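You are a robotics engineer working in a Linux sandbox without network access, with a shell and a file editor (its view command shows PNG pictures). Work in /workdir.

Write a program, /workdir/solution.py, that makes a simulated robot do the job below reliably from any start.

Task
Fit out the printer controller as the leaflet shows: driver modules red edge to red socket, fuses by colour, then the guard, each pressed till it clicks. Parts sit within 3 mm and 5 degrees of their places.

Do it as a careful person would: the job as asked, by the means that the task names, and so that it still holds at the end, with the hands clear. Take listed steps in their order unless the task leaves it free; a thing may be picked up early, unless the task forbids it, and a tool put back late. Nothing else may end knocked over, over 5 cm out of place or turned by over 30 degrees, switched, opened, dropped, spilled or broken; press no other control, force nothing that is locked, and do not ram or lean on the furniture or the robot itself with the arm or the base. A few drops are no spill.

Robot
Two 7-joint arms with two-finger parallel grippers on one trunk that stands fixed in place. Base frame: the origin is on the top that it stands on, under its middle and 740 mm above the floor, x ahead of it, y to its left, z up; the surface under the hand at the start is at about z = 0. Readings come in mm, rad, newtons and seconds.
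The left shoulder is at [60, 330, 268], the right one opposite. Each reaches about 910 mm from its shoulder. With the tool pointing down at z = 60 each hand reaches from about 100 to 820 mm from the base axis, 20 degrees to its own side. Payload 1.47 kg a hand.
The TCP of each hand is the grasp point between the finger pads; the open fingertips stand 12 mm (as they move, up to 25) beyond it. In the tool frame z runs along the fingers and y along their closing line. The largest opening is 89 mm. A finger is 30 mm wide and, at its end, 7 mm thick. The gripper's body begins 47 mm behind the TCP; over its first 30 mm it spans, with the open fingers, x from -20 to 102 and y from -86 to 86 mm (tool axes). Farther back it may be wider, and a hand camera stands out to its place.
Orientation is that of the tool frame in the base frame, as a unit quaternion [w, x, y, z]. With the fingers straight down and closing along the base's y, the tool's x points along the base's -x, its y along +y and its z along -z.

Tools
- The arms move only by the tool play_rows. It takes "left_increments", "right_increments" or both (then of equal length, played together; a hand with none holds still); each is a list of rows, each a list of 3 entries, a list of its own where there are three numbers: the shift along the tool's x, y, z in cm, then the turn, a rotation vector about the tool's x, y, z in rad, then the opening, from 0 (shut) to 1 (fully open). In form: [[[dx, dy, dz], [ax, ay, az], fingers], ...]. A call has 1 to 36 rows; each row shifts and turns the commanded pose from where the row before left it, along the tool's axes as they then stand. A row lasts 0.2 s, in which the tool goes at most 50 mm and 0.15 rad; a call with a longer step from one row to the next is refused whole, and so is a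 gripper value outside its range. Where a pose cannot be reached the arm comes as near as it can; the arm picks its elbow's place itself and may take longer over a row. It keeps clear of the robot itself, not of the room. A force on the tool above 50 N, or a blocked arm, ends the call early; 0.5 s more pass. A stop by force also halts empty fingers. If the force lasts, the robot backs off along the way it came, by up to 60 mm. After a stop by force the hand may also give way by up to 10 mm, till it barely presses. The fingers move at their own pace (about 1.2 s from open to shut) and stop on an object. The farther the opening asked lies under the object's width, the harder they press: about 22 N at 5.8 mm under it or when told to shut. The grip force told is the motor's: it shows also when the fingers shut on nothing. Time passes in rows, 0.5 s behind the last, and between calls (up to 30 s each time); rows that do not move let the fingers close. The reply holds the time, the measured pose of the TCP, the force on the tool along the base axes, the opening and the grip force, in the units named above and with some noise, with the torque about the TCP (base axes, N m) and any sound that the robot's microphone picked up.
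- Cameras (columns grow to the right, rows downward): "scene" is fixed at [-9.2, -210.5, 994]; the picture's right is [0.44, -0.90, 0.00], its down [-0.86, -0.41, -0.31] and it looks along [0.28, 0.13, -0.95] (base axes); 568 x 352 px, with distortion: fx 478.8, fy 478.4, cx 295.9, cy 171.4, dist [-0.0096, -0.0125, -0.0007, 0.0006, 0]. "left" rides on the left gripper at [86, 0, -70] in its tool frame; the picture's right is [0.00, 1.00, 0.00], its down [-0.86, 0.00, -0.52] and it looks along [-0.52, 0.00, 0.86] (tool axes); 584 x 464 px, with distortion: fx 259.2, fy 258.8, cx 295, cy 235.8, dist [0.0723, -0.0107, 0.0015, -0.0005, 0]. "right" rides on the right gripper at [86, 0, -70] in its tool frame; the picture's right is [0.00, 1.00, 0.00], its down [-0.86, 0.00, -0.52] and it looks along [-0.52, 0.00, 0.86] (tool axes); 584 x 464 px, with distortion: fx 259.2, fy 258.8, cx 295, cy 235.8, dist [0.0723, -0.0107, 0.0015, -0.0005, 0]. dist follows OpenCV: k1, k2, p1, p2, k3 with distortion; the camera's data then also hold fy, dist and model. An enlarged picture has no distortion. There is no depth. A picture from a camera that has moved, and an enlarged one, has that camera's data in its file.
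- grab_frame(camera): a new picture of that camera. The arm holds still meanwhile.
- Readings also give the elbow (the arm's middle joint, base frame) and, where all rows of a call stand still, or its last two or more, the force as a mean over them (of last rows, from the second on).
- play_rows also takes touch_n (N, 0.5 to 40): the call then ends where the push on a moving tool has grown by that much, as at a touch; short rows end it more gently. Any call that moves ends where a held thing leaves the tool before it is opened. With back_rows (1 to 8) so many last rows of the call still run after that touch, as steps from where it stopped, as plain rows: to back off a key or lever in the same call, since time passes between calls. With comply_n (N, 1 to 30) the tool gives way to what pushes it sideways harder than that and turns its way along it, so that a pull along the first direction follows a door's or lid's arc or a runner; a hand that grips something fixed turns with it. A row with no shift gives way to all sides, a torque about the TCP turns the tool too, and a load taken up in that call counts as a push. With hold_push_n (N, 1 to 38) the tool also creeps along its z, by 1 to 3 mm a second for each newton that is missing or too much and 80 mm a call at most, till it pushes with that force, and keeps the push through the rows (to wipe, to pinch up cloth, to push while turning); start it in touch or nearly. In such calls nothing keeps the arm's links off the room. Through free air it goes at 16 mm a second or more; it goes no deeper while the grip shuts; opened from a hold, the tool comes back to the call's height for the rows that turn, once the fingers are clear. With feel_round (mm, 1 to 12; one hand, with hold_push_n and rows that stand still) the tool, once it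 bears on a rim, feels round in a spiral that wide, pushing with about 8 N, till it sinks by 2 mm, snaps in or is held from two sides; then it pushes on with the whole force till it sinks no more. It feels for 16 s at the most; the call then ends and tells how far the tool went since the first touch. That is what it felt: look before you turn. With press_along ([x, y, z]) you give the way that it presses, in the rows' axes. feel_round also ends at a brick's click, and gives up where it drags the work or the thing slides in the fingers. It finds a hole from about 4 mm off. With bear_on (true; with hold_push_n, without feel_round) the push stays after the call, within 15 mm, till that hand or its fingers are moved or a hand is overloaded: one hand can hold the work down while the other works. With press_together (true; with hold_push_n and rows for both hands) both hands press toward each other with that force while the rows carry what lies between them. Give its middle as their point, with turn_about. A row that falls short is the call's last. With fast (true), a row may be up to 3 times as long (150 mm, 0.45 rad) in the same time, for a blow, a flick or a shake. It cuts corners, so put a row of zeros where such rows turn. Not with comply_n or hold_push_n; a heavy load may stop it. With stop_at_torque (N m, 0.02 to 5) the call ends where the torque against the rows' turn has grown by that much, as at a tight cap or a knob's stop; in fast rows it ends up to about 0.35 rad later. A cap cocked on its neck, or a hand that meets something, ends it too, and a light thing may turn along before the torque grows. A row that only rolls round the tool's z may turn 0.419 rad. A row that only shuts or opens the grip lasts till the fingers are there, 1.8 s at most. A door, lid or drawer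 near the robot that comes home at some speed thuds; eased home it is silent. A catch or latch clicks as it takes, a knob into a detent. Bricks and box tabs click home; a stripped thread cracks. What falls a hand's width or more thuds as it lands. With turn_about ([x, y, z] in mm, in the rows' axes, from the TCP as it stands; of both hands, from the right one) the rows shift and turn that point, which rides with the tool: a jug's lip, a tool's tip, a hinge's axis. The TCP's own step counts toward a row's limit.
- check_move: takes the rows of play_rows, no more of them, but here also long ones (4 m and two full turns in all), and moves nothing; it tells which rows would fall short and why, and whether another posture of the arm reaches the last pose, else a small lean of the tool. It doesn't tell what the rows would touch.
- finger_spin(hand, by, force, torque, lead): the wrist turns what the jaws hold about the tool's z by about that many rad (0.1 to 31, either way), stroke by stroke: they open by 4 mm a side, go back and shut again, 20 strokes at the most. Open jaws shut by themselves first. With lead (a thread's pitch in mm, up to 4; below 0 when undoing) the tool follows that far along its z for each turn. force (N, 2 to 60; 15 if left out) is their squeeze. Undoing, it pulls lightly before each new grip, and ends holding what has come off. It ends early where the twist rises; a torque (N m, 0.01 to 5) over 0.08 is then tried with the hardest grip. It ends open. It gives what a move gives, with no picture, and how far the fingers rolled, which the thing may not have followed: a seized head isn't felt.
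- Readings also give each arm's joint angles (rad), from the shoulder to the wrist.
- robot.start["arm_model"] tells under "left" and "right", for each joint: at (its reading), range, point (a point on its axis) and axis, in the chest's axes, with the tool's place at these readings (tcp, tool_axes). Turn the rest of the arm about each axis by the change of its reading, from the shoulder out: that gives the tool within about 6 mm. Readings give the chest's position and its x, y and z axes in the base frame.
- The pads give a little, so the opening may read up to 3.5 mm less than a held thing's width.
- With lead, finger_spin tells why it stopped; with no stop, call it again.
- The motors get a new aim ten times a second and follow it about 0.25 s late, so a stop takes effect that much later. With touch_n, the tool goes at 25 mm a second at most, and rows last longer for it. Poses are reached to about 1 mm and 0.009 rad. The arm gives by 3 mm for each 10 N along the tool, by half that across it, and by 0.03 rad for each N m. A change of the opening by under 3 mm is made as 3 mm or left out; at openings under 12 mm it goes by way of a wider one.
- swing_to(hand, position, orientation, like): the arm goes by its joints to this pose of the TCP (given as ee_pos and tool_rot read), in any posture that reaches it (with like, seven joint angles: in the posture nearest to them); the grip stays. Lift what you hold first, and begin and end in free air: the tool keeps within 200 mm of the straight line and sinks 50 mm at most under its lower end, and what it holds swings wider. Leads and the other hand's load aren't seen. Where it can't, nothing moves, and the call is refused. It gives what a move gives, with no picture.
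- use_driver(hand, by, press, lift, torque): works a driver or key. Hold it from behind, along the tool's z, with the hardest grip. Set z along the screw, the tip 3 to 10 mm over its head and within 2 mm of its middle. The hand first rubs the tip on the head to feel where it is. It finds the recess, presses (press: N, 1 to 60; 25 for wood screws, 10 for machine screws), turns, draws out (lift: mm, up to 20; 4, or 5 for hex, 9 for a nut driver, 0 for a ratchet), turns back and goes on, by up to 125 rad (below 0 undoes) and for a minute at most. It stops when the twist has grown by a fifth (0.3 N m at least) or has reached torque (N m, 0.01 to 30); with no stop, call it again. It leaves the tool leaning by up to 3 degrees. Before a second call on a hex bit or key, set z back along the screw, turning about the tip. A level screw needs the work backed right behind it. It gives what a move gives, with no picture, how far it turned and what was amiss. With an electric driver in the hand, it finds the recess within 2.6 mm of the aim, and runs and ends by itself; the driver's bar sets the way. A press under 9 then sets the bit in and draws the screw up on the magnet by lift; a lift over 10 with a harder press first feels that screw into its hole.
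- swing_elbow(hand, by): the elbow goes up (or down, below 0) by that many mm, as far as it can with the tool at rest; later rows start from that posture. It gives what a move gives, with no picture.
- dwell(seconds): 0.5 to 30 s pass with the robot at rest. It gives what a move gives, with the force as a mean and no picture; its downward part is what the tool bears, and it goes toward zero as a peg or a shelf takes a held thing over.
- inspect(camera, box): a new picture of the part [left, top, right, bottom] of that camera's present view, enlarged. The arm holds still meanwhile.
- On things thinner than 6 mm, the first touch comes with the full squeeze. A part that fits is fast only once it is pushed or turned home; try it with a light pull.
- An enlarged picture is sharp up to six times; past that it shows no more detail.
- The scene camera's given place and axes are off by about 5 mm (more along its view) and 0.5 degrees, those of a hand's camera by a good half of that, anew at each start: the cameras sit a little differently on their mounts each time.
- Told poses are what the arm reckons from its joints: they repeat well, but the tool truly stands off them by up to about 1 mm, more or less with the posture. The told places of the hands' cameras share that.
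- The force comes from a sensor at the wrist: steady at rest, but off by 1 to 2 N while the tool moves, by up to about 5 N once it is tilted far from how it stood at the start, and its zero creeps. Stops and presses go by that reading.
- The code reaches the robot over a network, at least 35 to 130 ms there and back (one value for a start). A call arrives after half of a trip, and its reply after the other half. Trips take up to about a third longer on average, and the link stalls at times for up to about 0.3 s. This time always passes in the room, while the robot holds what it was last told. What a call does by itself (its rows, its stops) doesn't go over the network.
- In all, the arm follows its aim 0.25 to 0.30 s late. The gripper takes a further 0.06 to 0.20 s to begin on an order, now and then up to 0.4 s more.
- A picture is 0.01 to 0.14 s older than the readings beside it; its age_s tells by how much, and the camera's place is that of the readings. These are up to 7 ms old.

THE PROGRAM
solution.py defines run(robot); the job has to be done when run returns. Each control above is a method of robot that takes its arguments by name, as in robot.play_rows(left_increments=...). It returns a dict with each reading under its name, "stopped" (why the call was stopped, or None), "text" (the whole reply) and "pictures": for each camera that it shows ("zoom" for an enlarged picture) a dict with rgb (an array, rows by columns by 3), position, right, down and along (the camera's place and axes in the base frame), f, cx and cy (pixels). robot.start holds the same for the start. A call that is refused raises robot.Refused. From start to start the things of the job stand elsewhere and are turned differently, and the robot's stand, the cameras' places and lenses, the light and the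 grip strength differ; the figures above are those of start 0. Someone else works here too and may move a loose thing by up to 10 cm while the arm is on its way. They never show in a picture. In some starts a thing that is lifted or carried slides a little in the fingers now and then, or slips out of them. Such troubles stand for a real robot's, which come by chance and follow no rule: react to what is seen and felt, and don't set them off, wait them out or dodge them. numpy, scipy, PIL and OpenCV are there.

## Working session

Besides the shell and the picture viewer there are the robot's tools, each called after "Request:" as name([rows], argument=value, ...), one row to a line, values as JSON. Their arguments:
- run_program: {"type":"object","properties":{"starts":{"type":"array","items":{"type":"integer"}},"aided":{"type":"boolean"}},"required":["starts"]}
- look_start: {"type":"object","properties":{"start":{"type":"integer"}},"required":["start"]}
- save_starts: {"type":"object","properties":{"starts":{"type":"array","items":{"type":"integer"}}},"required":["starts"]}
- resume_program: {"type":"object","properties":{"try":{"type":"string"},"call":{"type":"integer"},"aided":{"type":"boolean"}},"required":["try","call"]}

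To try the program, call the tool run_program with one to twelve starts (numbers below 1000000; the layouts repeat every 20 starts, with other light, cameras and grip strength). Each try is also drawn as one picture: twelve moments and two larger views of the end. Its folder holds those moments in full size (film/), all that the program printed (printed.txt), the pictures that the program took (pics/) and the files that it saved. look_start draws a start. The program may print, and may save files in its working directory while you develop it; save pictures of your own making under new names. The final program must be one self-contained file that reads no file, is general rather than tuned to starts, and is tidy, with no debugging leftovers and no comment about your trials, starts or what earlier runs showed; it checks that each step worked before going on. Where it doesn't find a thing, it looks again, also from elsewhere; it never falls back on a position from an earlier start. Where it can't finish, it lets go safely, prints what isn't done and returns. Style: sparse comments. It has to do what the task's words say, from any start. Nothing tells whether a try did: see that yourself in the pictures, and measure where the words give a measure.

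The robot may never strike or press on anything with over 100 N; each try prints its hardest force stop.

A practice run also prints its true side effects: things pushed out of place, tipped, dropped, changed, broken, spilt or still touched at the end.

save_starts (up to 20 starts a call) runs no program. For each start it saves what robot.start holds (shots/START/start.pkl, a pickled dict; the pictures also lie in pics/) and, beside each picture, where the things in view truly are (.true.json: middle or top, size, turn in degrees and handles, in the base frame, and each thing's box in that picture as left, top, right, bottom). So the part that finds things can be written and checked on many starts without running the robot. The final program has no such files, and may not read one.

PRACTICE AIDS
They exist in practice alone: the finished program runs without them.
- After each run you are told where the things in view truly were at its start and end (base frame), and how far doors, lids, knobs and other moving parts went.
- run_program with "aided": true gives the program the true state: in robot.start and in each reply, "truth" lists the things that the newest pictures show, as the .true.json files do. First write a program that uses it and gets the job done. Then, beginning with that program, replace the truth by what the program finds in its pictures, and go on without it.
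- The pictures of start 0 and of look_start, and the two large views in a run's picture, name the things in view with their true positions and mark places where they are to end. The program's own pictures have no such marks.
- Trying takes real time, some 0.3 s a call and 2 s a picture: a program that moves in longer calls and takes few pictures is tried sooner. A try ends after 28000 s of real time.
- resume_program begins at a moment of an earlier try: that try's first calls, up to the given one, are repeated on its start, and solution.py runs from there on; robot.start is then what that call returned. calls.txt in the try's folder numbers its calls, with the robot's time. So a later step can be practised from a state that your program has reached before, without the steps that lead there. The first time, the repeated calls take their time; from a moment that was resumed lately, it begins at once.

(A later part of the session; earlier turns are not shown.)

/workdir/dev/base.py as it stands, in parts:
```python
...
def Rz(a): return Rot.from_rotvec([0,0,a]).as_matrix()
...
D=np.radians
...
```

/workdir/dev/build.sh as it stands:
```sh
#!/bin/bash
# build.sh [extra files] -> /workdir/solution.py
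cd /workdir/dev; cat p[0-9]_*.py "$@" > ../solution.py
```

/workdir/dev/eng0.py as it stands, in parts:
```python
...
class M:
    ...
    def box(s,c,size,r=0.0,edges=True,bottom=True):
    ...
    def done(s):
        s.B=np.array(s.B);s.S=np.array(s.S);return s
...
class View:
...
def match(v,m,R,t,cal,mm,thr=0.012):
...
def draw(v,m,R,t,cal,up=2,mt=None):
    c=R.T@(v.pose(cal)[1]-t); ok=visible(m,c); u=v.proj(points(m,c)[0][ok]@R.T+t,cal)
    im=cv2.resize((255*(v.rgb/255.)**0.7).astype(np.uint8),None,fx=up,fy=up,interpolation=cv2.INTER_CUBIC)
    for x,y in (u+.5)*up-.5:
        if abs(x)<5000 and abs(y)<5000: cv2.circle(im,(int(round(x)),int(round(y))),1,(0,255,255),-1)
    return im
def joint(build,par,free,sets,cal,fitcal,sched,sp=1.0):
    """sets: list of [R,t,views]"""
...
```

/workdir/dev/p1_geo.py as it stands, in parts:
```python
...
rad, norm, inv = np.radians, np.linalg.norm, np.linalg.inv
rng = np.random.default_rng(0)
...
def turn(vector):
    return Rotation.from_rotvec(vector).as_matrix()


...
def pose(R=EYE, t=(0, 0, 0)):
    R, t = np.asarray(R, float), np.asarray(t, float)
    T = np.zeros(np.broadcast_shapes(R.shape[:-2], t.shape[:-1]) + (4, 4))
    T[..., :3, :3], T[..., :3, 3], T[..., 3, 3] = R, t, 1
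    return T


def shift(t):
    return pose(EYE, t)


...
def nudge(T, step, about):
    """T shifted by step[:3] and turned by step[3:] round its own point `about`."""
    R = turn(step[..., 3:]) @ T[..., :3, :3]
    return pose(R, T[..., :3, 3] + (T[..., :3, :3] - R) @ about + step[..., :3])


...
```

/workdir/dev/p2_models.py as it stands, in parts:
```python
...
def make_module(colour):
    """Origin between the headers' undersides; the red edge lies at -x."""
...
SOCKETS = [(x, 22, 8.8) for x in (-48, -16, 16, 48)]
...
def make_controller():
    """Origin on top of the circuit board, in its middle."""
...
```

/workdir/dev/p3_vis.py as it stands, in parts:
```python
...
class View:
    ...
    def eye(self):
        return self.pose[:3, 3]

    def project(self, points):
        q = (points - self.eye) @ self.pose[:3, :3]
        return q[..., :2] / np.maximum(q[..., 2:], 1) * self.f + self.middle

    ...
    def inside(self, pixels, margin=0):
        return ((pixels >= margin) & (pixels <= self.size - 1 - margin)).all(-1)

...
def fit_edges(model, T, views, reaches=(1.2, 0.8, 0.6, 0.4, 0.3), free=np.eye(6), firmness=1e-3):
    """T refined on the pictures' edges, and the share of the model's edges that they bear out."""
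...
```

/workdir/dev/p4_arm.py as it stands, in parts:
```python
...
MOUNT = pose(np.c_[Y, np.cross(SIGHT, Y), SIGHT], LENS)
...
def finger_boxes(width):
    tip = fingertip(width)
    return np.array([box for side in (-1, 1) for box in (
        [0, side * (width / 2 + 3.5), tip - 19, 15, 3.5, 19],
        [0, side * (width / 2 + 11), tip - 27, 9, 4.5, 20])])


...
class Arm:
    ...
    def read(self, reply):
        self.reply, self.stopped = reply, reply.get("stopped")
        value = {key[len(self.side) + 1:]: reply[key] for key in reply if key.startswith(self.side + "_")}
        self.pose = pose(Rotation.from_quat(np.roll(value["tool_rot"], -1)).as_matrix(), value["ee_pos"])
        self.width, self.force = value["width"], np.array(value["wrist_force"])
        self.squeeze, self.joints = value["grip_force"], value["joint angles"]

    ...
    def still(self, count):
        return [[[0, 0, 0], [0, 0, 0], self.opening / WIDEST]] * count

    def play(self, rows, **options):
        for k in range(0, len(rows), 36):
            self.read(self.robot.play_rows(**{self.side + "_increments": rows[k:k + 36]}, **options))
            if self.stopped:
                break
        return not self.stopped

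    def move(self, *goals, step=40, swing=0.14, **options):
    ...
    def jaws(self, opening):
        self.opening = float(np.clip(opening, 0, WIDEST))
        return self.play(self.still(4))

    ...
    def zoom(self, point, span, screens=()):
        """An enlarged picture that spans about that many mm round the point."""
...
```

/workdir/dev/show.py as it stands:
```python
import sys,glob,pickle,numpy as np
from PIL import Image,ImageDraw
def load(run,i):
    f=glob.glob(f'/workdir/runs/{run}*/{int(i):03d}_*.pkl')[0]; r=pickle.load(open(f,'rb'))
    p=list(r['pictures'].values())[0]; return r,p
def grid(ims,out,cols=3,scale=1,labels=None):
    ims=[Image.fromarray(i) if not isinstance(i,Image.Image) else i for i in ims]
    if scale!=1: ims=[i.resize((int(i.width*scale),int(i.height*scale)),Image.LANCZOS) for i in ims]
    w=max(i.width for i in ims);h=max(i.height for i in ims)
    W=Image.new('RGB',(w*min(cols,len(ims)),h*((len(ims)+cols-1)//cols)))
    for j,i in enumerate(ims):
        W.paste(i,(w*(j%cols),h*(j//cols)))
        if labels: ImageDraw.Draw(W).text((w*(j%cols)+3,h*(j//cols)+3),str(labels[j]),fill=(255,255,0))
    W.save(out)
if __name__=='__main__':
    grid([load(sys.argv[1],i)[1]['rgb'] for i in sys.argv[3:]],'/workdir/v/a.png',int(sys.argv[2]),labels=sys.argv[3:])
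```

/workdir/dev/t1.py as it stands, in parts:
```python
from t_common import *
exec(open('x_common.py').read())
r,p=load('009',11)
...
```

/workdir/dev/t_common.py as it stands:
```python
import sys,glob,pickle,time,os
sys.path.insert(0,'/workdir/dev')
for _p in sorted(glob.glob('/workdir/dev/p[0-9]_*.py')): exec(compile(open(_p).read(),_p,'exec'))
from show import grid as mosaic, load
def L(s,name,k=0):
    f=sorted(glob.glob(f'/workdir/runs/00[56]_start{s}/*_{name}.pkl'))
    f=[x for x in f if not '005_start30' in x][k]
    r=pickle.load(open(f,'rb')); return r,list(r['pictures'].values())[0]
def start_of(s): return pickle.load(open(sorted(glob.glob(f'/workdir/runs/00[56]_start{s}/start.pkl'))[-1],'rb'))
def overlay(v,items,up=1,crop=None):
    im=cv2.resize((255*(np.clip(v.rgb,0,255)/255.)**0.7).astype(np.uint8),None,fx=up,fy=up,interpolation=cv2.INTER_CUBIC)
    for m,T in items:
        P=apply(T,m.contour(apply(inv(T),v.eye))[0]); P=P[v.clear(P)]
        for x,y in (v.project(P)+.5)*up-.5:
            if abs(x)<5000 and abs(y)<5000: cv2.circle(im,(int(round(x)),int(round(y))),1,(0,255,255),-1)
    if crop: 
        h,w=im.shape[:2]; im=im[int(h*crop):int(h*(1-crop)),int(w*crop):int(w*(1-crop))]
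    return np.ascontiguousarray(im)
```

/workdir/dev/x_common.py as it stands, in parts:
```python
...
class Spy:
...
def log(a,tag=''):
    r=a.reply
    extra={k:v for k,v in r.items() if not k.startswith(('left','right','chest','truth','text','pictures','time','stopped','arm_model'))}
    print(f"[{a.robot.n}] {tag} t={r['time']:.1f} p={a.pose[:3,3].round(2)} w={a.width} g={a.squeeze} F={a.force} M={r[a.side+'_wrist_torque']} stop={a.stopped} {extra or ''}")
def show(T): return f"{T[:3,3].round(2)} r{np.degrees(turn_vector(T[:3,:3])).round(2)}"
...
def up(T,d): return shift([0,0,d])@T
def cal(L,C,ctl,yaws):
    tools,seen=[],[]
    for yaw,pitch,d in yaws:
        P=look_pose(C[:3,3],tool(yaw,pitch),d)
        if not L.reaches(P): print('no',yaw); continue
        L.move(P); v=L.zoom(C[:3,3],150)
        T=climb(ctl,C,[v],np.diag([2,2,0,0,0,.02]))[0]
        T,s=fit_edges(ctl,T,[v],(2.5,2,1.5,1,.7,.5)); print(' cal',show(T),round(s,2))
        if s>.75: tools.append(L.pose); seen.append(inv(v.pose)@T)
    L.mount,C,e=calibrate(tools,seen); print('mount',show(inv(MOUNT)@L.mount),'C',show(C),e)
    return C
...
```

```bash
cd /workdir; head -28 runs/010_start0/printed.txt | cut -c1-300
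```

```text
 cal [ 301.54 -177.68   40.65] r[  0.09   0.03 -81.14] 0.93
 cal [ 301.9  -180.38   40.79] r[ -0.01   0.2  -81.08] 0.92
 cal [ 304.34 -180.52   40.83] r[ -0.68  -0.49 -80.95] 0.67
 cal [ 306.49 -179.52   40.8 ] r[ -1.22  -0.75 -80.51] 0.58
mount [-0.74  2.2   1.96] r[ 0.09 -0.09 -0.03] C [ 304.17 -178.74   40.  ] r[ -0.07   0.06 -81.13] 0.03437636843266883
part [304.93 -14.94  16.8 ] r[ -0.01  -0.04 -90.  ] 0.9237029501525941 135.13629123708023
[21] lift t=30.9 p=[305.3 -15.  129.2] w=14.8 g=21.6 F=[ 0.  -0.3  0. ] M=[0.04, 0.0, 0.0] stop=None 
hand [ 0.44  0.28 32.1 ] r[-179.82    0.26    0.05] [ 0.36  0.04 31.98] r[-180.      0.12   -0.06] 0.9756756756756757 135.13629123708023
C [ 304.21 -178.77   40.  ] r[ -0.07   0.06 -81.3 ] 0.05307262569832402
[-0.61  1.17 10.31] r[-0.07 -0.08  0.76] H[ 0.4  0.  31.9] 0.97 0.02
(0, 0) hover [0.04 0.07 7.43] r[-0.12 -0.11  1.  ] H[ 0.4  0.1 31.9] 0.97 0.04
   touch [0.11 0.01 0.25] r[-0.07 -0.33  0.91] H[ 0.4  0.  32. ] 0.97 0.02 F [-0.1  0.2  0. ] False
(0.8, 0) hover [-0.33 -0.15  6.97] r[-0.33  0.23  0.57] H[ 0.4  0.1 32. ] 0.98 0.04
   touch [-0.43  0.02 -0.48] r[-0.34  0.34  0.92] H[ 0.4  0.1 31.9] 0.98 0.02 F [0.1 0.3 0.1] False
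(-0.8, 0) hover [-1.49 -0.29  7.09] r[-0.1   0.15  0.11] H[ 0.4  0.  31.9] 0.98 0.05
   touch [-1.62 -0.25 -1.48] r[-0.09  0.08  0.28] H[ 0.4  0.  31.9] 0.98 0.07 F [0. 0. 0.] False
(0, 0.8) hover [0.25 1.82 7.79] r[-0.08 -0.05  0.12] H[ 0.4  0.  31.9] 0.97 0.03
   touch [0.23 1.57 0.12] r[-0.1   0.11 -0.37] H[ 0.4  0.  31.9] 0.96 0.03 F [ 0.3  0.1 -0.1] False
(0, -1.2) hover [-0.14 -0.43  7.26] r[-0.17 -0.07  0.18] H[ 0.4  0.1 32. ] 0.95 0.04
   touch [-0.24  0.1  -0.18] r[-0.18  0.12  1.02] H[ 0.4  0.1 31.9] 0.98 0.03 F [ 0.2 -0.  -0.2] False
(1.5, 0) hover [2.19 0.86 6.75] r[ 0.61 -0.38 -0.27] H[ 0.5  0.  31.9] 0.97 0.04
   touch [ 1.28  1.27 -0.78] r[ 0.69 -0.31  0.58] H[ 0.4  0.  31.9] 0.95 0.02 F [ 0.2 -0.  -0.1] False
hover [0.57 0.61 6.35] r[-0.16 -0.05 -0.09] H[ 0.4  0.  31.9] 0.98 0.07
[52] press t=74.1 p=[ 322.1 -160.2   71.3] w=14.8 g=22.1 F=[0.1 0.  0.1] M=[0.01, 0.02, 0.0] stop=None 
[ 0.31  0.67 -9.4 ] r[ 0.02 -0.12 -0.45] H[ 0.4  0.  31.9] 0.93 0.12
seat [-1.13 -0.05 -0.71] r[-0.19 27.63 -0.59]
part [345.04  45.24  17.32] r[  0.32   0.64 -89.57] 0.8143322475570033 117.44489028372791
[65] lift t=92.5 p=[344.3  45.2 126.4] w=19.2 g=21.8 F=[ 0.1 -0.2 -0.5] M=[0.03, 0.02, -0.01] stop=None 
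```

```bash
cd /workdir/dev
cat >> p3_vis.py <<'E'
def refit(model, T, views, spread, enough=0.85, tries=8, **options):
    """fit_edges from T and, while that falls short, from poses round it."""
    best = T, -1
    for k in range(tries):
        start = nudge(T, rng.normal(size=len(spread)) @ spread * min(k, 1), model.centre)
        best = max(best, fit_edges(model, start, views, **options), key=lambda fit: fit[1])
        if best[1] >= enough:
            break
    return best


LEVEL = np.eye(6)[[0, 1, 5]]


E
python3 - <<'E'
s=open('x_common.py').read()
s=s.replace("T,s=fit_edges(ctl,T,[v],(2.5,2,1.5,1,.7,.5));","T,s=refit(ctl,T,[v],np.diag([1,1,.5,0,0,.01]),reaches=(1.5,1,.7,.5,.5),firmness=.3);")
open('x_common.py','w').write(s)
E
./build.sh x_common.py x3.py
```

```text
(no output)
```

Request:
run_program(starts=[0], aided=true)

```text
start 0: the program ran to its end; ended at 121 s after 101 calls; force stops 0; side effects: none; picture: runs/011_start0/film.png
truly, at the start (base frame, mm): printer controller middle [304.0, -179.0, 40.0], turned -81.0 degrees; blue driver module middle [270.0, 28.0, 16.0], turned -145.0 degrees; blue driver module middle [219.0, -19.0, 16.0], turned -37.0 degrees; blue driver module middle [305.0, -15.0, 22.0], turned -90.0 degrees; gold driver module middle [233.0, 91.0, 11.0], turned 90.0 degrees; red blade fuse middle [315.0, 7.0, 11.0], turned 146.0 degrees; blue blade fuse middle [345.0, 45.0, 20.0], turned -90.0 degrees; board guard middle [275.0, -443.0, 20.0], turned -51.0 degrees; controller leaflet middle [499.0, -207.0, 133.0], turned -92.0 degrees; module board middle [290.0, 15.0, 10.0], turned -90.0 degrees; guard board middle [310.0, -415.0, 5.0], turned -87.0 degrees
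truly, at the end (base frame, mm): printer controller middle [304.0, -179.0, 40.0], turned -81.0 degrees; blue driver module middle [270.0, 28.0, 16.0], turned -145.0 degrees; blue driver module middle [219.0, -19.0, 16.0], turned -37.0 degrees; blue driver module middle [384.0, -86.0, 7.0], turned 7.0 degrees; gold driver module middle [232.0, 91.0, 11.0], turned 90.0 degrees; red blade fuse middle [315.0, 8.0, 11.0], turned 146.0 degrees; blue blade fuse middle [216.0, -200.0, 2.0], turned -69.0 degrees; board guard middle [275.0, -443.0, 20.0], turned -51.0 degrees; controller leaflet middle [499.0, -207.0, 133.0], turned -92.0 degrees; module board middle [290.0, 15.0, 10.0], turned -90.0 degrees; guard board middle [310.0, -415.0, 5.0], turned -87.0 degrees
 0.90 F [-1.  -0.   0.9] True
hover [-0.21  0.65  7.64] r[ 0.34 -0.22 -0.22] H[ 0.7  0.1 30.6] 0.95 0.94
[52] press t=62.5 p=[ 323.5 -159.3   85.3] w=14.8 g=22.5 F=[-0.5 -0.8  2. ] M=[0.03, -0.01, 0.0] stop=stopped in row 20 (left hand): the force on the tool changed by as much as was asked; the commanded pose now lies on the row's line, as far along as the tool got 
[0.15 0.42 6.09] r[1.15 0.22 0.03] H[ 0.6 -0.1 30.4] 0.92 0.91
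seat [ 1.49 -0.34  1.87] r[-0.86 -2.07  0.4 ]
part [344.89  45.07  17.3 ] r[  0.33   0.52 -89.87] 0.7817589576547231 119.90277146422153
[65] lift t=80.8 p=[344.8  44.5 126.7] w=19.2 g=21.9 F=[-0.1 -0.3 -0.4] M=[0.04, -0.01, 0.0] stop=None 
hand [ 0.71 -1.09 27.8 ] r[ 127.12 -126.89    0.34] [ 0.52  0.02 27.86] r[ 124.74 -127.54    1.69] 0.9447852760736196 119.90277146422153
C [ 303.98 -178.7    40.01] r[  0.01   0.09 -81.33] 0.6078838174273858
[ 0.23 -1.03 11.47] r[-0.01 -0.34 -0.5 ] H[ 0.6  0.1 27.7] 0.86 0.90
(0, 0) hover [ 0.04 -0.64  8.18] r[-0.15 -1.67 -1.04] H[ 0.3  0.1 28.1] 0.97 0.89
   touch [0.79 0.36 5.06] r[ 0.84 -1.76 -1.19] H[-0.2  0.1 28.4] 0.97 0.89 F [0.3 0.1 1.1] True
(0.8, 0) hover [ 1.38 -0.42  7.4 ] r[ 0.01 -0.68 -0.47] H[-0.4  0.1 28.6] 0.91 0.84
   touch [ 1.11 -0.41  5.17] r[ 0.34 -0.13  0.04] H[-0.5  0.2 28.6] 0.92 0.88 F [-0.3 -0.2 -0. ] True
(-0.8, 0) hover [ 0.11 -0.94  7.99] r[-0.63 -0.59 -0.27] H[-0.5  0.1 28.8] 0.90 0.90
   touch [ 0.18 -0.76  5.3 ] r[-0.56 -0.17  0.1 ] H[-0.6  0.2 28.9] 0.97 0.86 F [-0.  -0.2  1.2] True
(0, 0.8) hover [ 0.55 -0.4   8.3 ] r[-0.18 -0.63 -0.34] H[-0.6  0.1 28.9] 0.93 0.88
   touch [0.93 0.69 4.82] r[ 1.92 -0.5  -0.35] H[-1.   0.1 28.8] 0.86 0.90 F [0.  0.2 0.8] True
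(0, -1.2) hover [ 0.68 -2.62  8.02] r[-0.05  0.05 -0.02] H[-1.   0.2 28.7] 0.90 0.93
   touch [ 0.87 -2.52  5.31] r[-0.05 -0.11 -0.06] H[-1.   0.1 28.7] 0.95 0.89 F [ 0.4 -0.3  0.3] True
(1.5, 0) hover [ 1.8  -1.46  8.  ] r[-0.16 -0.38 -0.32] H[-1.1  0.1 28.8] 0.87 0.81
   touch [ 1.98 -1.39  5.14] r[-0.08 -0.36 -0.18] H[-1.   0.1 28.8] 0.88 0.79 F [0.2 0.1 0.6] True
hover [ 0.48 -0.72  8.05] r[-0.1  -0.05 -0.01] H[-1.   0.2 28.8] 0.90 0.82
[96] press t=116.7 p=[ 278.6 -167.1   82.3] w=19.2 g=21.9 F=[0.7 1.1 2. ] M=[0.01, -0.02, -0.01] stop=stopped in row 21 (left hand): the force on the tool changed by as much as was asked; the commanded pose now lies on the row's line, as far along as the tool got 
[0.71 0.48 4.65] r[ 1.44 -0.    0.02] H[-1.4  0.1 28.9] 0.90 0.84
seat [-0.45 -0.47  2.15] r[3.64 0.62 0.29]
```

```bash
cd /workdir; head -22 runs/011_start0/printed.txt | cut -c1-300
```

```text
 cal [ 301.57 -177.68   40.63] r[  0.09   0.03 -81.14] 0.93
 cal [ 301.66 -180.24   40.51] r[ -0.     0.39 -81.06] 0.91
 cal [ 304.4  -181.48   40.83] r[ -0.07   0.12 -81.12] 0.96
 cal [ 305.94 -179.39   39.87] r[ -1.13  -0.06 -80.81] 0.57
mount [-0.37  1.86  1.86] r[ 0.01 -0.21  0.14] C [ 304.07 -178.75   40.01] r[  0.01   0.09 -81.33] 0.10309378622185099
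part [304.98 -14.97  16.59] r[ -0.07  -0.08 -90.13] 0.9327217125382263 133.48406008215346
[21] lift t=30.9 p=[305.2 -14.3 127.9] w=15.1 g=21.6 F=[-0.1 -0.1  0.1] M=[0.02, -0.02, 0.0] stop=None 
hand [ 0.33  0.66 31.31] r[179.93  -0.05  -0.03] [ 0.3   0.75 31.1 ] r[177.55  -1.48   0.3 ] 0.7412935323383084 133.48406008215346
C [ 303.92 -178.95   40.01] r[  0.01   0.09 -81.47] 0.7915492957746478
[-0.87  0.16  9.45] r[-0.2  -0.14  0.33] H[ 0.4  0.8 30.9] 0.81 0.95
(0, 0) hover [0.   0.37 7.24] r[ 0.05 -0.22 -0.36] H[ 0.6  0.8 30.8] 0.79 0.89
   touch [-0.03  0.36  5.75] r[-0.13 -0.04 -0.38] H[ 0.6  0.8 30.7] 0.77 0.95 F [0.4 0.  0.7] True
(0.8, 0) hover [-0.08  0.42  7.61] r[-0.08 -0.06 -0.31] H[ 0.6  0.8 30.7] 0.77 0.91
   touch [0.14 0.41 5.87] r[-0.03 -0.07 -0.46] H[ 0.7  0.8 30.6] 0.78 0.94 F [-0.1  0.2  0.5] True
(-0.8, 0) hover [-0.43 -0.04  7.6 ] r[ 0.33 -0.57 -0.01] H[ 0.7  0.7 30.7] 0.76 0.96
   touch [-0.18  0.04  5.92] r[ 0.27 -0.93 -0.23] H[ 0.8  0.8 30.7] 0.81 0.84 F [1.6 0.2 0.4] True
(0, 0.8) hover [-0.56  0.73  7.73] r[ 0.01  0.11 -0.14] H[ 0.8  0.7 30.7] 0.80 0.91
   touch [-0.02  0.93  5.64] r[ 0.23  0.21 -0.01] H[ 0.8  0.7 30.6] 0.79 0.87 F [ 0.1 -0.3  0.4] True
(0, -1.2) hover [-0.76 -0.93  7.61] r[ 1.26  0.09 -0.72] H[ 0.8  0.4 30.7] 0.82 0.89
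   touch [-0.09 -0.52  5.92] r[ 2.15 -0.44 -1.28] H[ 0.9  0.1 30.6] 0.95 0.86 F [1.9 0.3 0.8] True
(1.5, 0) hover [0.25 0.12 7.51] r[-0.14  1.03 -0.19] H[ 0.7  0.1 30.6] 0.94 0.91
   touch [0.19 0.65 5.94] r[-0.12  0.88 -0.2 ] H[ 0.7  0.1 30.6] 0.93 0.90 F [-1.  -0.   0.9] True
```

```bash
cd /workdir; ls runs/011_start0/*.pkl | wc -l; python3 dev/show.py 011 3 14 22 23 30 42 43
```

```text
44
```

View /workdir/v/a.png

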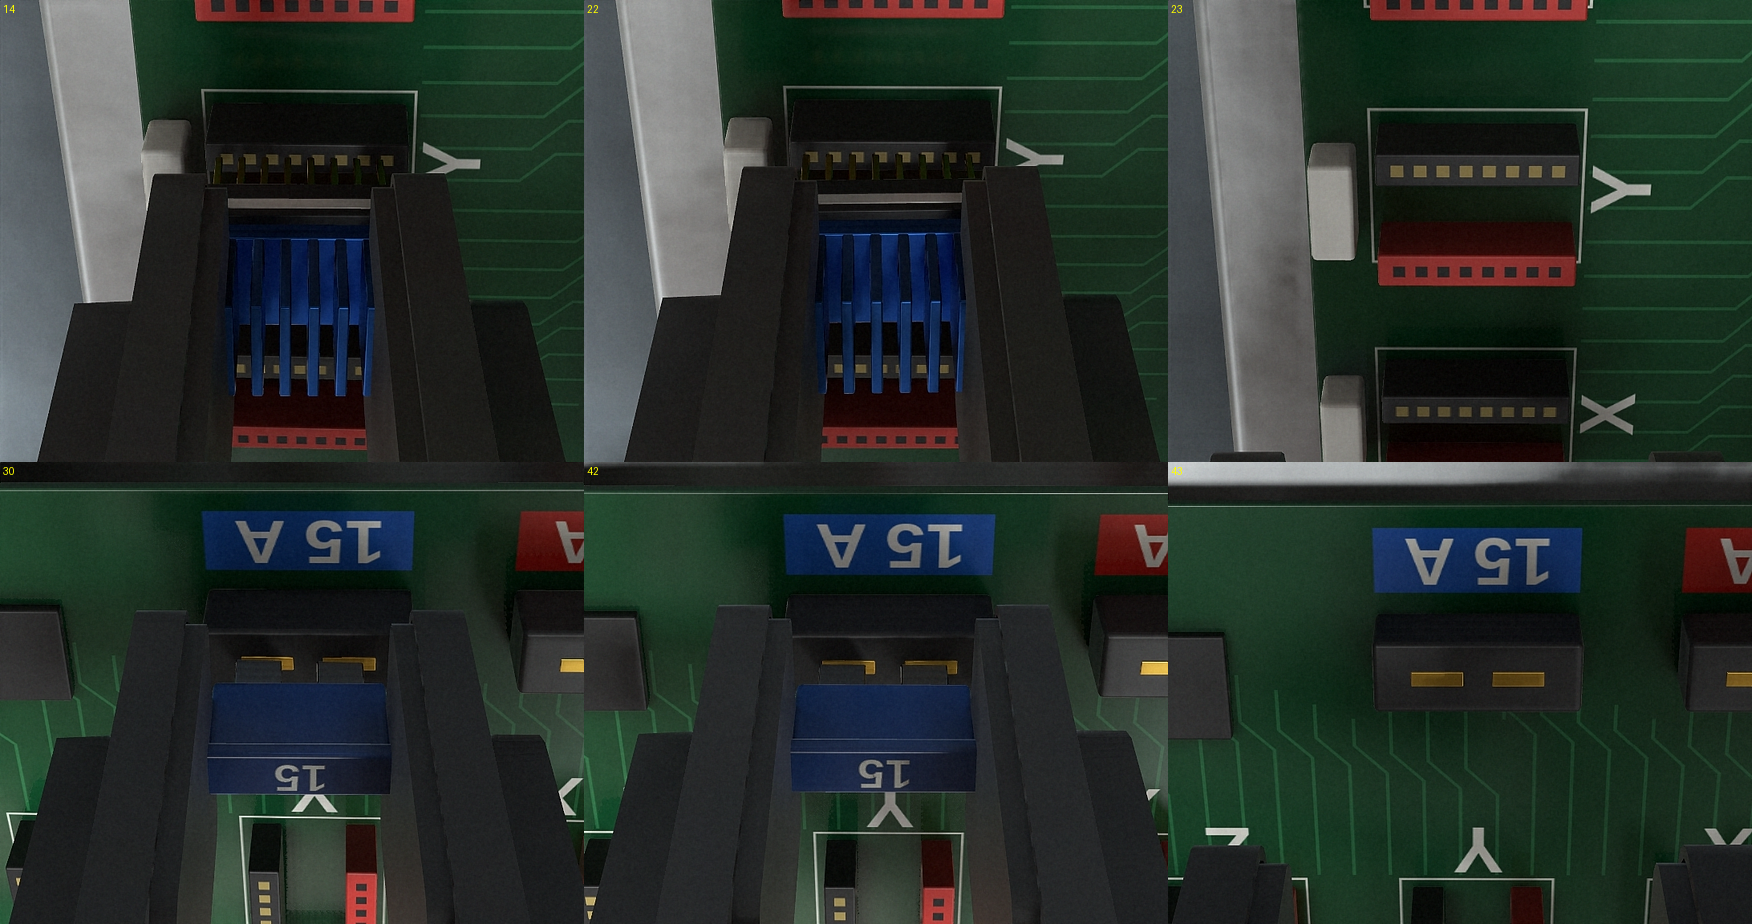

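```bash
cd /workdir; sed -n '20,32p;50,56p;66,74p' runs/011_start0/calls.txt | cut -c1-150; cd dev; cat > x4.py <<'E'

def run(robot):
    robot=Spy(robot)
    L=Arm(robot,'left'); L.opening=5
    L.mount=MOUNT@pose(turn(rad([0.01,-0.21,0.14])),[-0.37,1.86,1.86])
    C=pose(turn(rad([0.01,0.09,-81.33])),[304.0,-178.8,40.01])
    m,ctl=make_module('blue'),make_controller(); place=SOCKETS[1]; pin=6; w=15
    H2=pose(turn(rad([179,0,0])),[.5,.8,30.9]); S=C@shift(place)
    def meas():
        nonlocal H2,C,S
        fing=(L.pose,finger_boxes(L.width))
        v=L.zoom(S[:3,3]+Z*8,50,[fing])
        T2,s1=refit(m,L.pose@H2,[v],np.diag([.3,.3,.3,.02,.02,.02]),firmness=.1); H2=inv(L.pose)@T2
        v.screens.append((T2,m.boxes))
        C,s2=fit_edges(ctl,C,[v],(.6,.4,.3),np.eye(6)[[0,1,5]]); S=C@shift(place)
        return f'{show(inv(S)@T2)} H{show(H2)} {s1:.2f} {s2:.2f}'
    print(meas())
    goal=S@shift([.8,-.6,pin+1.5])@inv(H2)
    L.move(up(L.aim,3),goal,step=5); print('hover',meas())
    L.move(up(goal,-7),step=0.5,touch_n=2); print('touch',meas())
    L.play(L.still(10),hold_push_n=18,feel_round=2); log(L,'feel'); print([l for l in L.reply['text'].split('\n') if not l.startswith(('left_','right_','chest'))]); print(meas())
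    L.aim=L.pose
    L.jaws(w+8); L.move(up(L.pose,50)); v=L.zoom(S[:3,3]+Z*8,45)
    T,s=fit_edges(m,S,[v]); print('seat',show(inv(S)@T),s)
E
./build.sh x_common.py x4.py
```

```text
20 28.7 s play_rows
21 30.9 s play_rows
22 30.9 s inspect
23 33.2 s play_rows
24 33.2 s inspect
25 33.3 s inspect
26 34.9 s play_rows
27 35.0 s inspect
28 37.2 s play_rows
29 37.3 s inspect
30 38.7 s play_rows
31 38.9 s inspect
32 41.0 s play_rows
50 57.8 s play_rows
51 57.9 s inspect
52 62.5 s play_rows
53 62.5 s inspect
54 64.1 s play_rows
55 65.5 s play_rows
56 65.6 s inspect
66 80.9 s inspect
67 83.5 s play_rows
68 83.5 s inspect
69 83.6 s inspect
70 85.2 s play_rows
71 85.3 s inspect
72 88.4 s play_rows
73 88.5 s inspect
74 89.9 s play_rows
```

Request:
resume_program(try="011_start0", call=23, aided=true)

```text
start 0: the program ran to its end; ended at 56 s after 10 calls; force stops 0; side effects: none; picture: runs/012_start0/film.png
truly, at the start (base frame, mm): printer controller middle [304.0, -179.0, 40.0], turned -81.0 degrees; blue driver module middle [270.0, 28.0, 16.0], turned -145.0 degrees; blue driver module middle [219.0, -19.0, 16.0], turned -37.0 degrees; blue driver module middle [305.0, -15.0, 22.0], turned -90.0 degrees; gold driver module middle [233.0, 91.0, 11.0], turned 90.0 degrees; red blade fuse middle [315.0, 7.0, 11.0], turned 146.0 degrees; blue blade fuse middle [345.0, 45.0, 20.0], turned -90.0 degrees; board guard middle [275.0, -443.0, 20.0], turned -51.0 degrees; controller leaflet middle [499.0, -207.0, 133.0], turned -92.0 degrees; module board middle [290.0, 15.0, 10.0], turned -90.0 degrees; guard board middle [310.0, -415.0, 5.0], turned -87.0 degrees
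truly, at the end (base frame, mm): printer controller middle [304.0, -179.0, 40.0], turned -81.0 degrees; blue driver module middle [270.0, 28.0, 16.0], turned -145.0 degrees; blue driver module middle [219.0, -19.0, 16.0], turned -37.0 degrees; blue driver module middle [323.0, -160.0, 54.0], turned -81.0 degrees; gold driver module middle [233.0, 91.0, 11.0], turned 90.0 degrees; red blade fuse middle [315.0, 8.0, 11.0], turned 146.0 degrees; blue blade fuse middle [345.0, 45.0, 20.0], turned -90.0 degrees; board guard middle [275.0, -443.0, 20.0], turned -51.0 degrees; controller leaflet middle [499.0, -207.0, 133.0], turned -92.0 degrees; module board middle [290.0, 15.0, 10.0], turned -90.0 degrees; guard board middle [310.0, -415.0, 5.0], turned -87.0 degrees
[-0.74  0.87  9.61] r[ 2.38 -0.36 -1.4 ] H[ 0.56  0.14 30.8 ] r[179.75   0.72   0.07] 0.92 0.95
hover [ 1.2  -0.71  7.74] r[-0.17  1.32 -0.19] H[ 0.4   0.09 30.65] r[179.84   0.74   1.79] 0.91 0.86
touch [ 0.97 -0.41  7.96] r[-0.13  1.   -0.17] H[ 0.47  0.08 30.52] r[179.89   0.72   1.28] 0.93 0.88
[6] feel t=52.4 p=[ 323.6 -160.4   79.3] w=14.8 g=22.0 F=[-0.1  0.8  0.6] M=[-0.03, 0.0, -0.02] stop=stopped in row 10 (left hand): it sank and bears again, or is held from two sides; the commanded pose is now the measured one {'the left tool went since the first touch': [0.1, -0.7, -5.7], 'heard': 'snap'}
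['time: 52.4', "left joints allow a turn about the tool's z of: [3.316, -3.84]", 'the left tool went since the first touch: [0.1, -0.7, -5.7]', 'heard: snap', 'stopped in row 10 (left hand): it sank and bears again, or is held from two sides; the commanded pose is now the measured one']
[ 0.35 -0.13  0.01] r[0.06 3.18 0.76] H[ 0.15  0.11 30.48] r[179.83   0.4    2.95] 0.81 0.79
seat [ 0.95 -0.22  1.08] r[-0.21 -3.84  0.55] 0.7204081632653061
```

```bash
cd /workdir; python3 - <<'E'
import sys; sys.path.insert(0,'dev')
from show import *
for run,i in (('012',3),('012',4),('007',8),('007',9)):
    r,p=load(run,i); print([t for t in r['truth'] if t['centre'][2]>45 and 'module' in t['name']])
grid([load(a,b)[1]['rgb'] for a,b in (('012',3),('012',4),('007',9))],'v/a.png',3)
E
```

```text
[{'name': 'blue driver module', 'centre': [323.0, -160.0, 53.0], 'size': [15.0, 20.0, 23.0], 'yaw': -81.0, 'tilt': 3, 'foot_top_z': [41.0, 65.0]}]
[{'name': 'blue driver module', 'centre': [323.0, -160.0, 54.0], 'size': [15.0, 20.0, 23.0], 'yaw': -81.0, 'tilt': 2, 'foot_top_z': [42.0, 65.0]}]
[{'name': 'blue driver module', 'centre': [323.0, -160.0, 53.0], 'size': [15.0, 20.0, 23.0], 'yaw': -81.0, 'tilt': 0, 'foot_top_z': [41.0, 64.0]}]
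[{'name': 'blue driver module', 'centre': [323.0, -160.0, 53.0], 'size': [15.0, 20.0, 23.0], 'yaw': -81.0, 'tilt': 0, 'foot_top_z': [42.0, 65.0]}]
```

View /workdir/v/a.png

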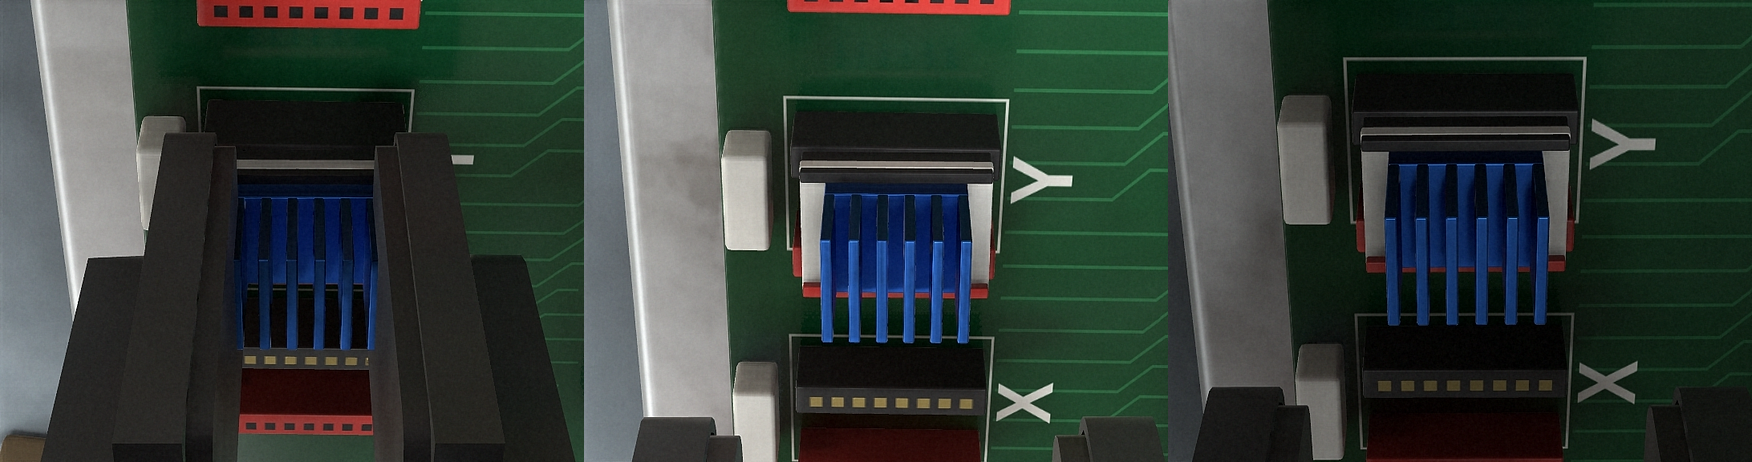

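```bash
cd /workdir/dev
cat >> t_common.py <<'E'
exec(open('/workdir/dev/x_common.py').read())
def toolpose(r,side='left'): return pose(Rotation.from_quat(np.roll(r[side+'_tool_rot'],-1)).as_matrix(),r[side+'_ee_pos'])
def mkview(r,p=None,side='left',mount=MOUNT,gains=1.0):
    p=p or list(r['pictures'].values())[0]; T=toolpose(r,side)
    return View(p,T@mount,gains,[(T,finger_boxes(r[side+'_width']))])
M0=MOUNT@pose(turn(rad([0.01,-0.21,0.14])),[-0.37,1.86,1.86])
E
cat > m_board.py <<'E'
import t_common as tc
from eng0 import *
def b(p,m):
    m.box([0,0,-4.5],[p['L'],p['W'],9],0.5,bottom=False)
    for x in (-1,1):
        for y in (p['y1'],p['y2']): m.box([x*p['bx'],y,p['bh']/2],[p['bw'],p['bl'],p['bh']],0.5,bottom=False)
        for s in (-1,1): m.box([x*p['bx'],p['y3']+s*p['so'],p['sh']/2],[p['sl'],p['sw'],p['sh']],0.4,bottom=False)
    return m.done()
par=dict(L=130,W=150,bx=30,y1=15,y2=-35,bh=10,bw=10,bl=24,y3=55,so=3.5,sh=8.3,sl=22,sw=5)
V=[]
for run,i in [('004',i) for i in range(25,45)]+[('007',i) for i in (0,1,2)]+[('011',i) for i in (4,5,24,25)]:
    r,p=load(run,i)
    if 'zoom' not in r['pictures']: continue
    v=View(r,p,'left'); c=tc.toolpose(r)@tc.M0; v.R,v.p=c[:3,:3],c[:3,3]; V.append(v)
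print(len(V))
sets=[[Rz(D(-90)),np.array([290,15,9.]),[v]] for v in V]
joint(b,par,[],sets,np.zeros(6),False,[1.5],2)
m=b(par,M(sp=1))
sets=[s for s in sets if len(match(s[2][0],m,s[0],s[1],np.zeros(6),.4)[0])>70]; print(len(sets))
sets=[[Rz(D(-90)),np.array([290,15,9.]),[s[2][0] for s in sets]]]
par,_=joint(b,par,list(par),sets,np.zeros(6),False,[1.5,1,.7,.5,.5],1)
print({k:round(float(v),2) for k,v in par.items()})
for s in sets: print(s[1].round(2),np.degrees(Rot.from_matrix(s[0]).as_rotvec()).round(2))
m=b(par,M())
grid([draw(v,m,*sets[0][:2],np.zeros(6),1) for v in sets[0][2][-6:]],'/workdir/v/a.png',3)
E
python3 m_board.py; cat > t1.py <<'E'
from t_common import *
ims=[]
for s in range(21,40):
    r,p=L(s,'sur',0); st=start_of(s)
    row=[]
    for cam in ('left','right','scene'):
        im=st['pictures'][cam]['rgb'].astype(float); med=np.median(im.reshape(-1,3),0); row.append((med/med[1]).round(2)[[0,2]])
    r,p=L(s,'part',0); 
    tr={t['name']:t for t in r['truth']}
    r,p=L(s,'sur',0); v=mkview(r); tr={t['name']:t for t in r['truth']}
    def col(P):
        q=v.project(np.array(P,float)).astype(int); q=q[v.inside(q)]
        c=np.median(v.rgb[q[:,1],q[:,0]],0); return c
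    b=np.array(tr['module board']['centre']); w=col(b+grid(np.linspace(-50,50,9),np.linspace(-50,50,9),[0])); t=col(grid(np.linspace(150,330,9),b[1]+np.linspace(100,160,9),[0]))
    print(s,*row,'table',t,(t/t[1]).round(2),'wood/table',((w/t)/(w/t)[1]).round(2),(w/t)[1].round(2))
    if s in (21,24,27,30,33,36): ims.append(L(s,'leaf')[1]['rgb'])
mosaic(ims,'/workdir/v/b.png',3)
E
python3 t1.py
```

```text
27
1.5 3183 med 0.077 cal [0. 0. 0.] [0. 0. 0.]
23
1.5 5844 med 0.158 cal [0. 0. 0.] [0. 0. 0.]
1 5935 med 0.141 cal [0. 0. 0.] [0. 0. 0.]
0.7 5961 med 0.133 cal [0. 0. 0.] [0. 0. 0.]
0.5 5981 med 0.123 cal [0. 0. 0.] [0. 0. 0.]
0.5 6029 med 0.119 cal [0. 0. 0.] [0. 0. 0.]
{'L': 129.68, 'W': 149.64, 'bx': 29.94, 'y1': 14.87, 'y2': -35.1, 'bh': 10.59, 'bw': 10.27, 'bl': 24.0, 'y3': 54.92, 'so': 3.4, 'sh': 8.57, 'sl': 21.94, 'sw': 5.0}
[290.07  14.96   8.75] [  0.09   0.02 -89.97]
21 [0.97 0.99] [0.95 1.01] [1.01 0.99] table [nan nan nan] [nan nan nan] wood/table [nan nan nan] nan
22 [1.07 0.97] [1.02 0.94] [0.98 0.97] table [nan nan nan] [nan nan nan] wood/table [nan nan nan] nan
23 [0.97 0.98] [0.99 0.95] [0.98 0.98] table [nan nan nan] [nan nan nan] wood/table [nan nan nan] nan
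24 [1.04 0.96] [1.07 0.98] [1.   0.95] table [nan nan nan] [nan nan nan] wood/table [nan nan nan] nan
25 [1.01 0.94] [1.05 0.94] [1.08 0.92] table [nan nan nan] [nan nan nan] wood/table [nan nan nan] nan
26 [0.97 0.97] [1.02 1.  ] [0.98 1.  ] table [nan nan nan] [nan nan nan] wood/table [nan nan nan] nan
27 [0.96 1.01] [1.   0.99] [0.99 0.98] table [nan nan nan] [nan nan nan] wood/table [nan nan nan] nan
28 [1.06 0.94] [1.04 0.92] [0.99 0.97] table [130. 130. 125.] [1.   1.   0.96] wood/table [1.27 1.   0.75] 1.18
29 [1.   1.02] [1.04 1.  ] [1.   1.05] table [nan nan nan] [nan nan nan] wood/table [nan nan nan] nan
30 [0.97 1.  ] [0.98 1.01] [0.97 1.01] table [nan nan nan] [nan nan nan] wood/table [nan nan nan] nan
31 [0.96 1.03] [0.98 1.04] [1.02 1.  ] table [122. 128. 136.] [0.95 1.   1.06] wood/table [1.21 1.   0.74] 1.23
32 [0.99 1.01] [0.94 1.02] [0.97 1.03] table [nan nan nan] [nan nan nan] wood/table [nan nan nan] nan
33 [0.99 0.94] [0.99 0.91] [0.99 0.93] table [nan nan nan] [nan nan nan] wood/table [nan nan nan] nan
34 [1.03 0.95] [1.01 0.96] [0.99 0.96] table [nan nan nan] [nan nan nan] wood/table [nan nan nan] nan
35 [0.98 0.93] [1.06 0.97] [1.01 0.97] table [nan nan nan] [nan nan nan] wood/table [nan nan nan] nan
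36 [1.01 0.99] [1.02 0.98] [0.99 1.  ] table [nan nan nan] [nan nan nan] wood/table [nan nan nan] nan
37 [1.07 0.93] [1.01 0.97] [1.03 0.97] table [nan nan nan] [nan nan nan] wood/table [nan nan nan] nan
38 [1.05 0.98] [1.05 0.93] [1.02 0.98] table [nan nan nan] [nan nan nan] wood/table [nan nan nan] nan
39 [0.99 1.01] [0.95 1.01] [1.03 1.  ] table [nan nan nan] [nan nan nan] wood/table [nan nan nan] nan
numpy/_core/fromnumeric.py:3860: RuntimeWarning: Mean of empty slice.
  return _methods._mean(a, axis=axis, dtype=dtype,
numpy/_core/_methods.py:136: RuntimeWarning: invalid value encountered in divide
  ret = um.true_divide(
```

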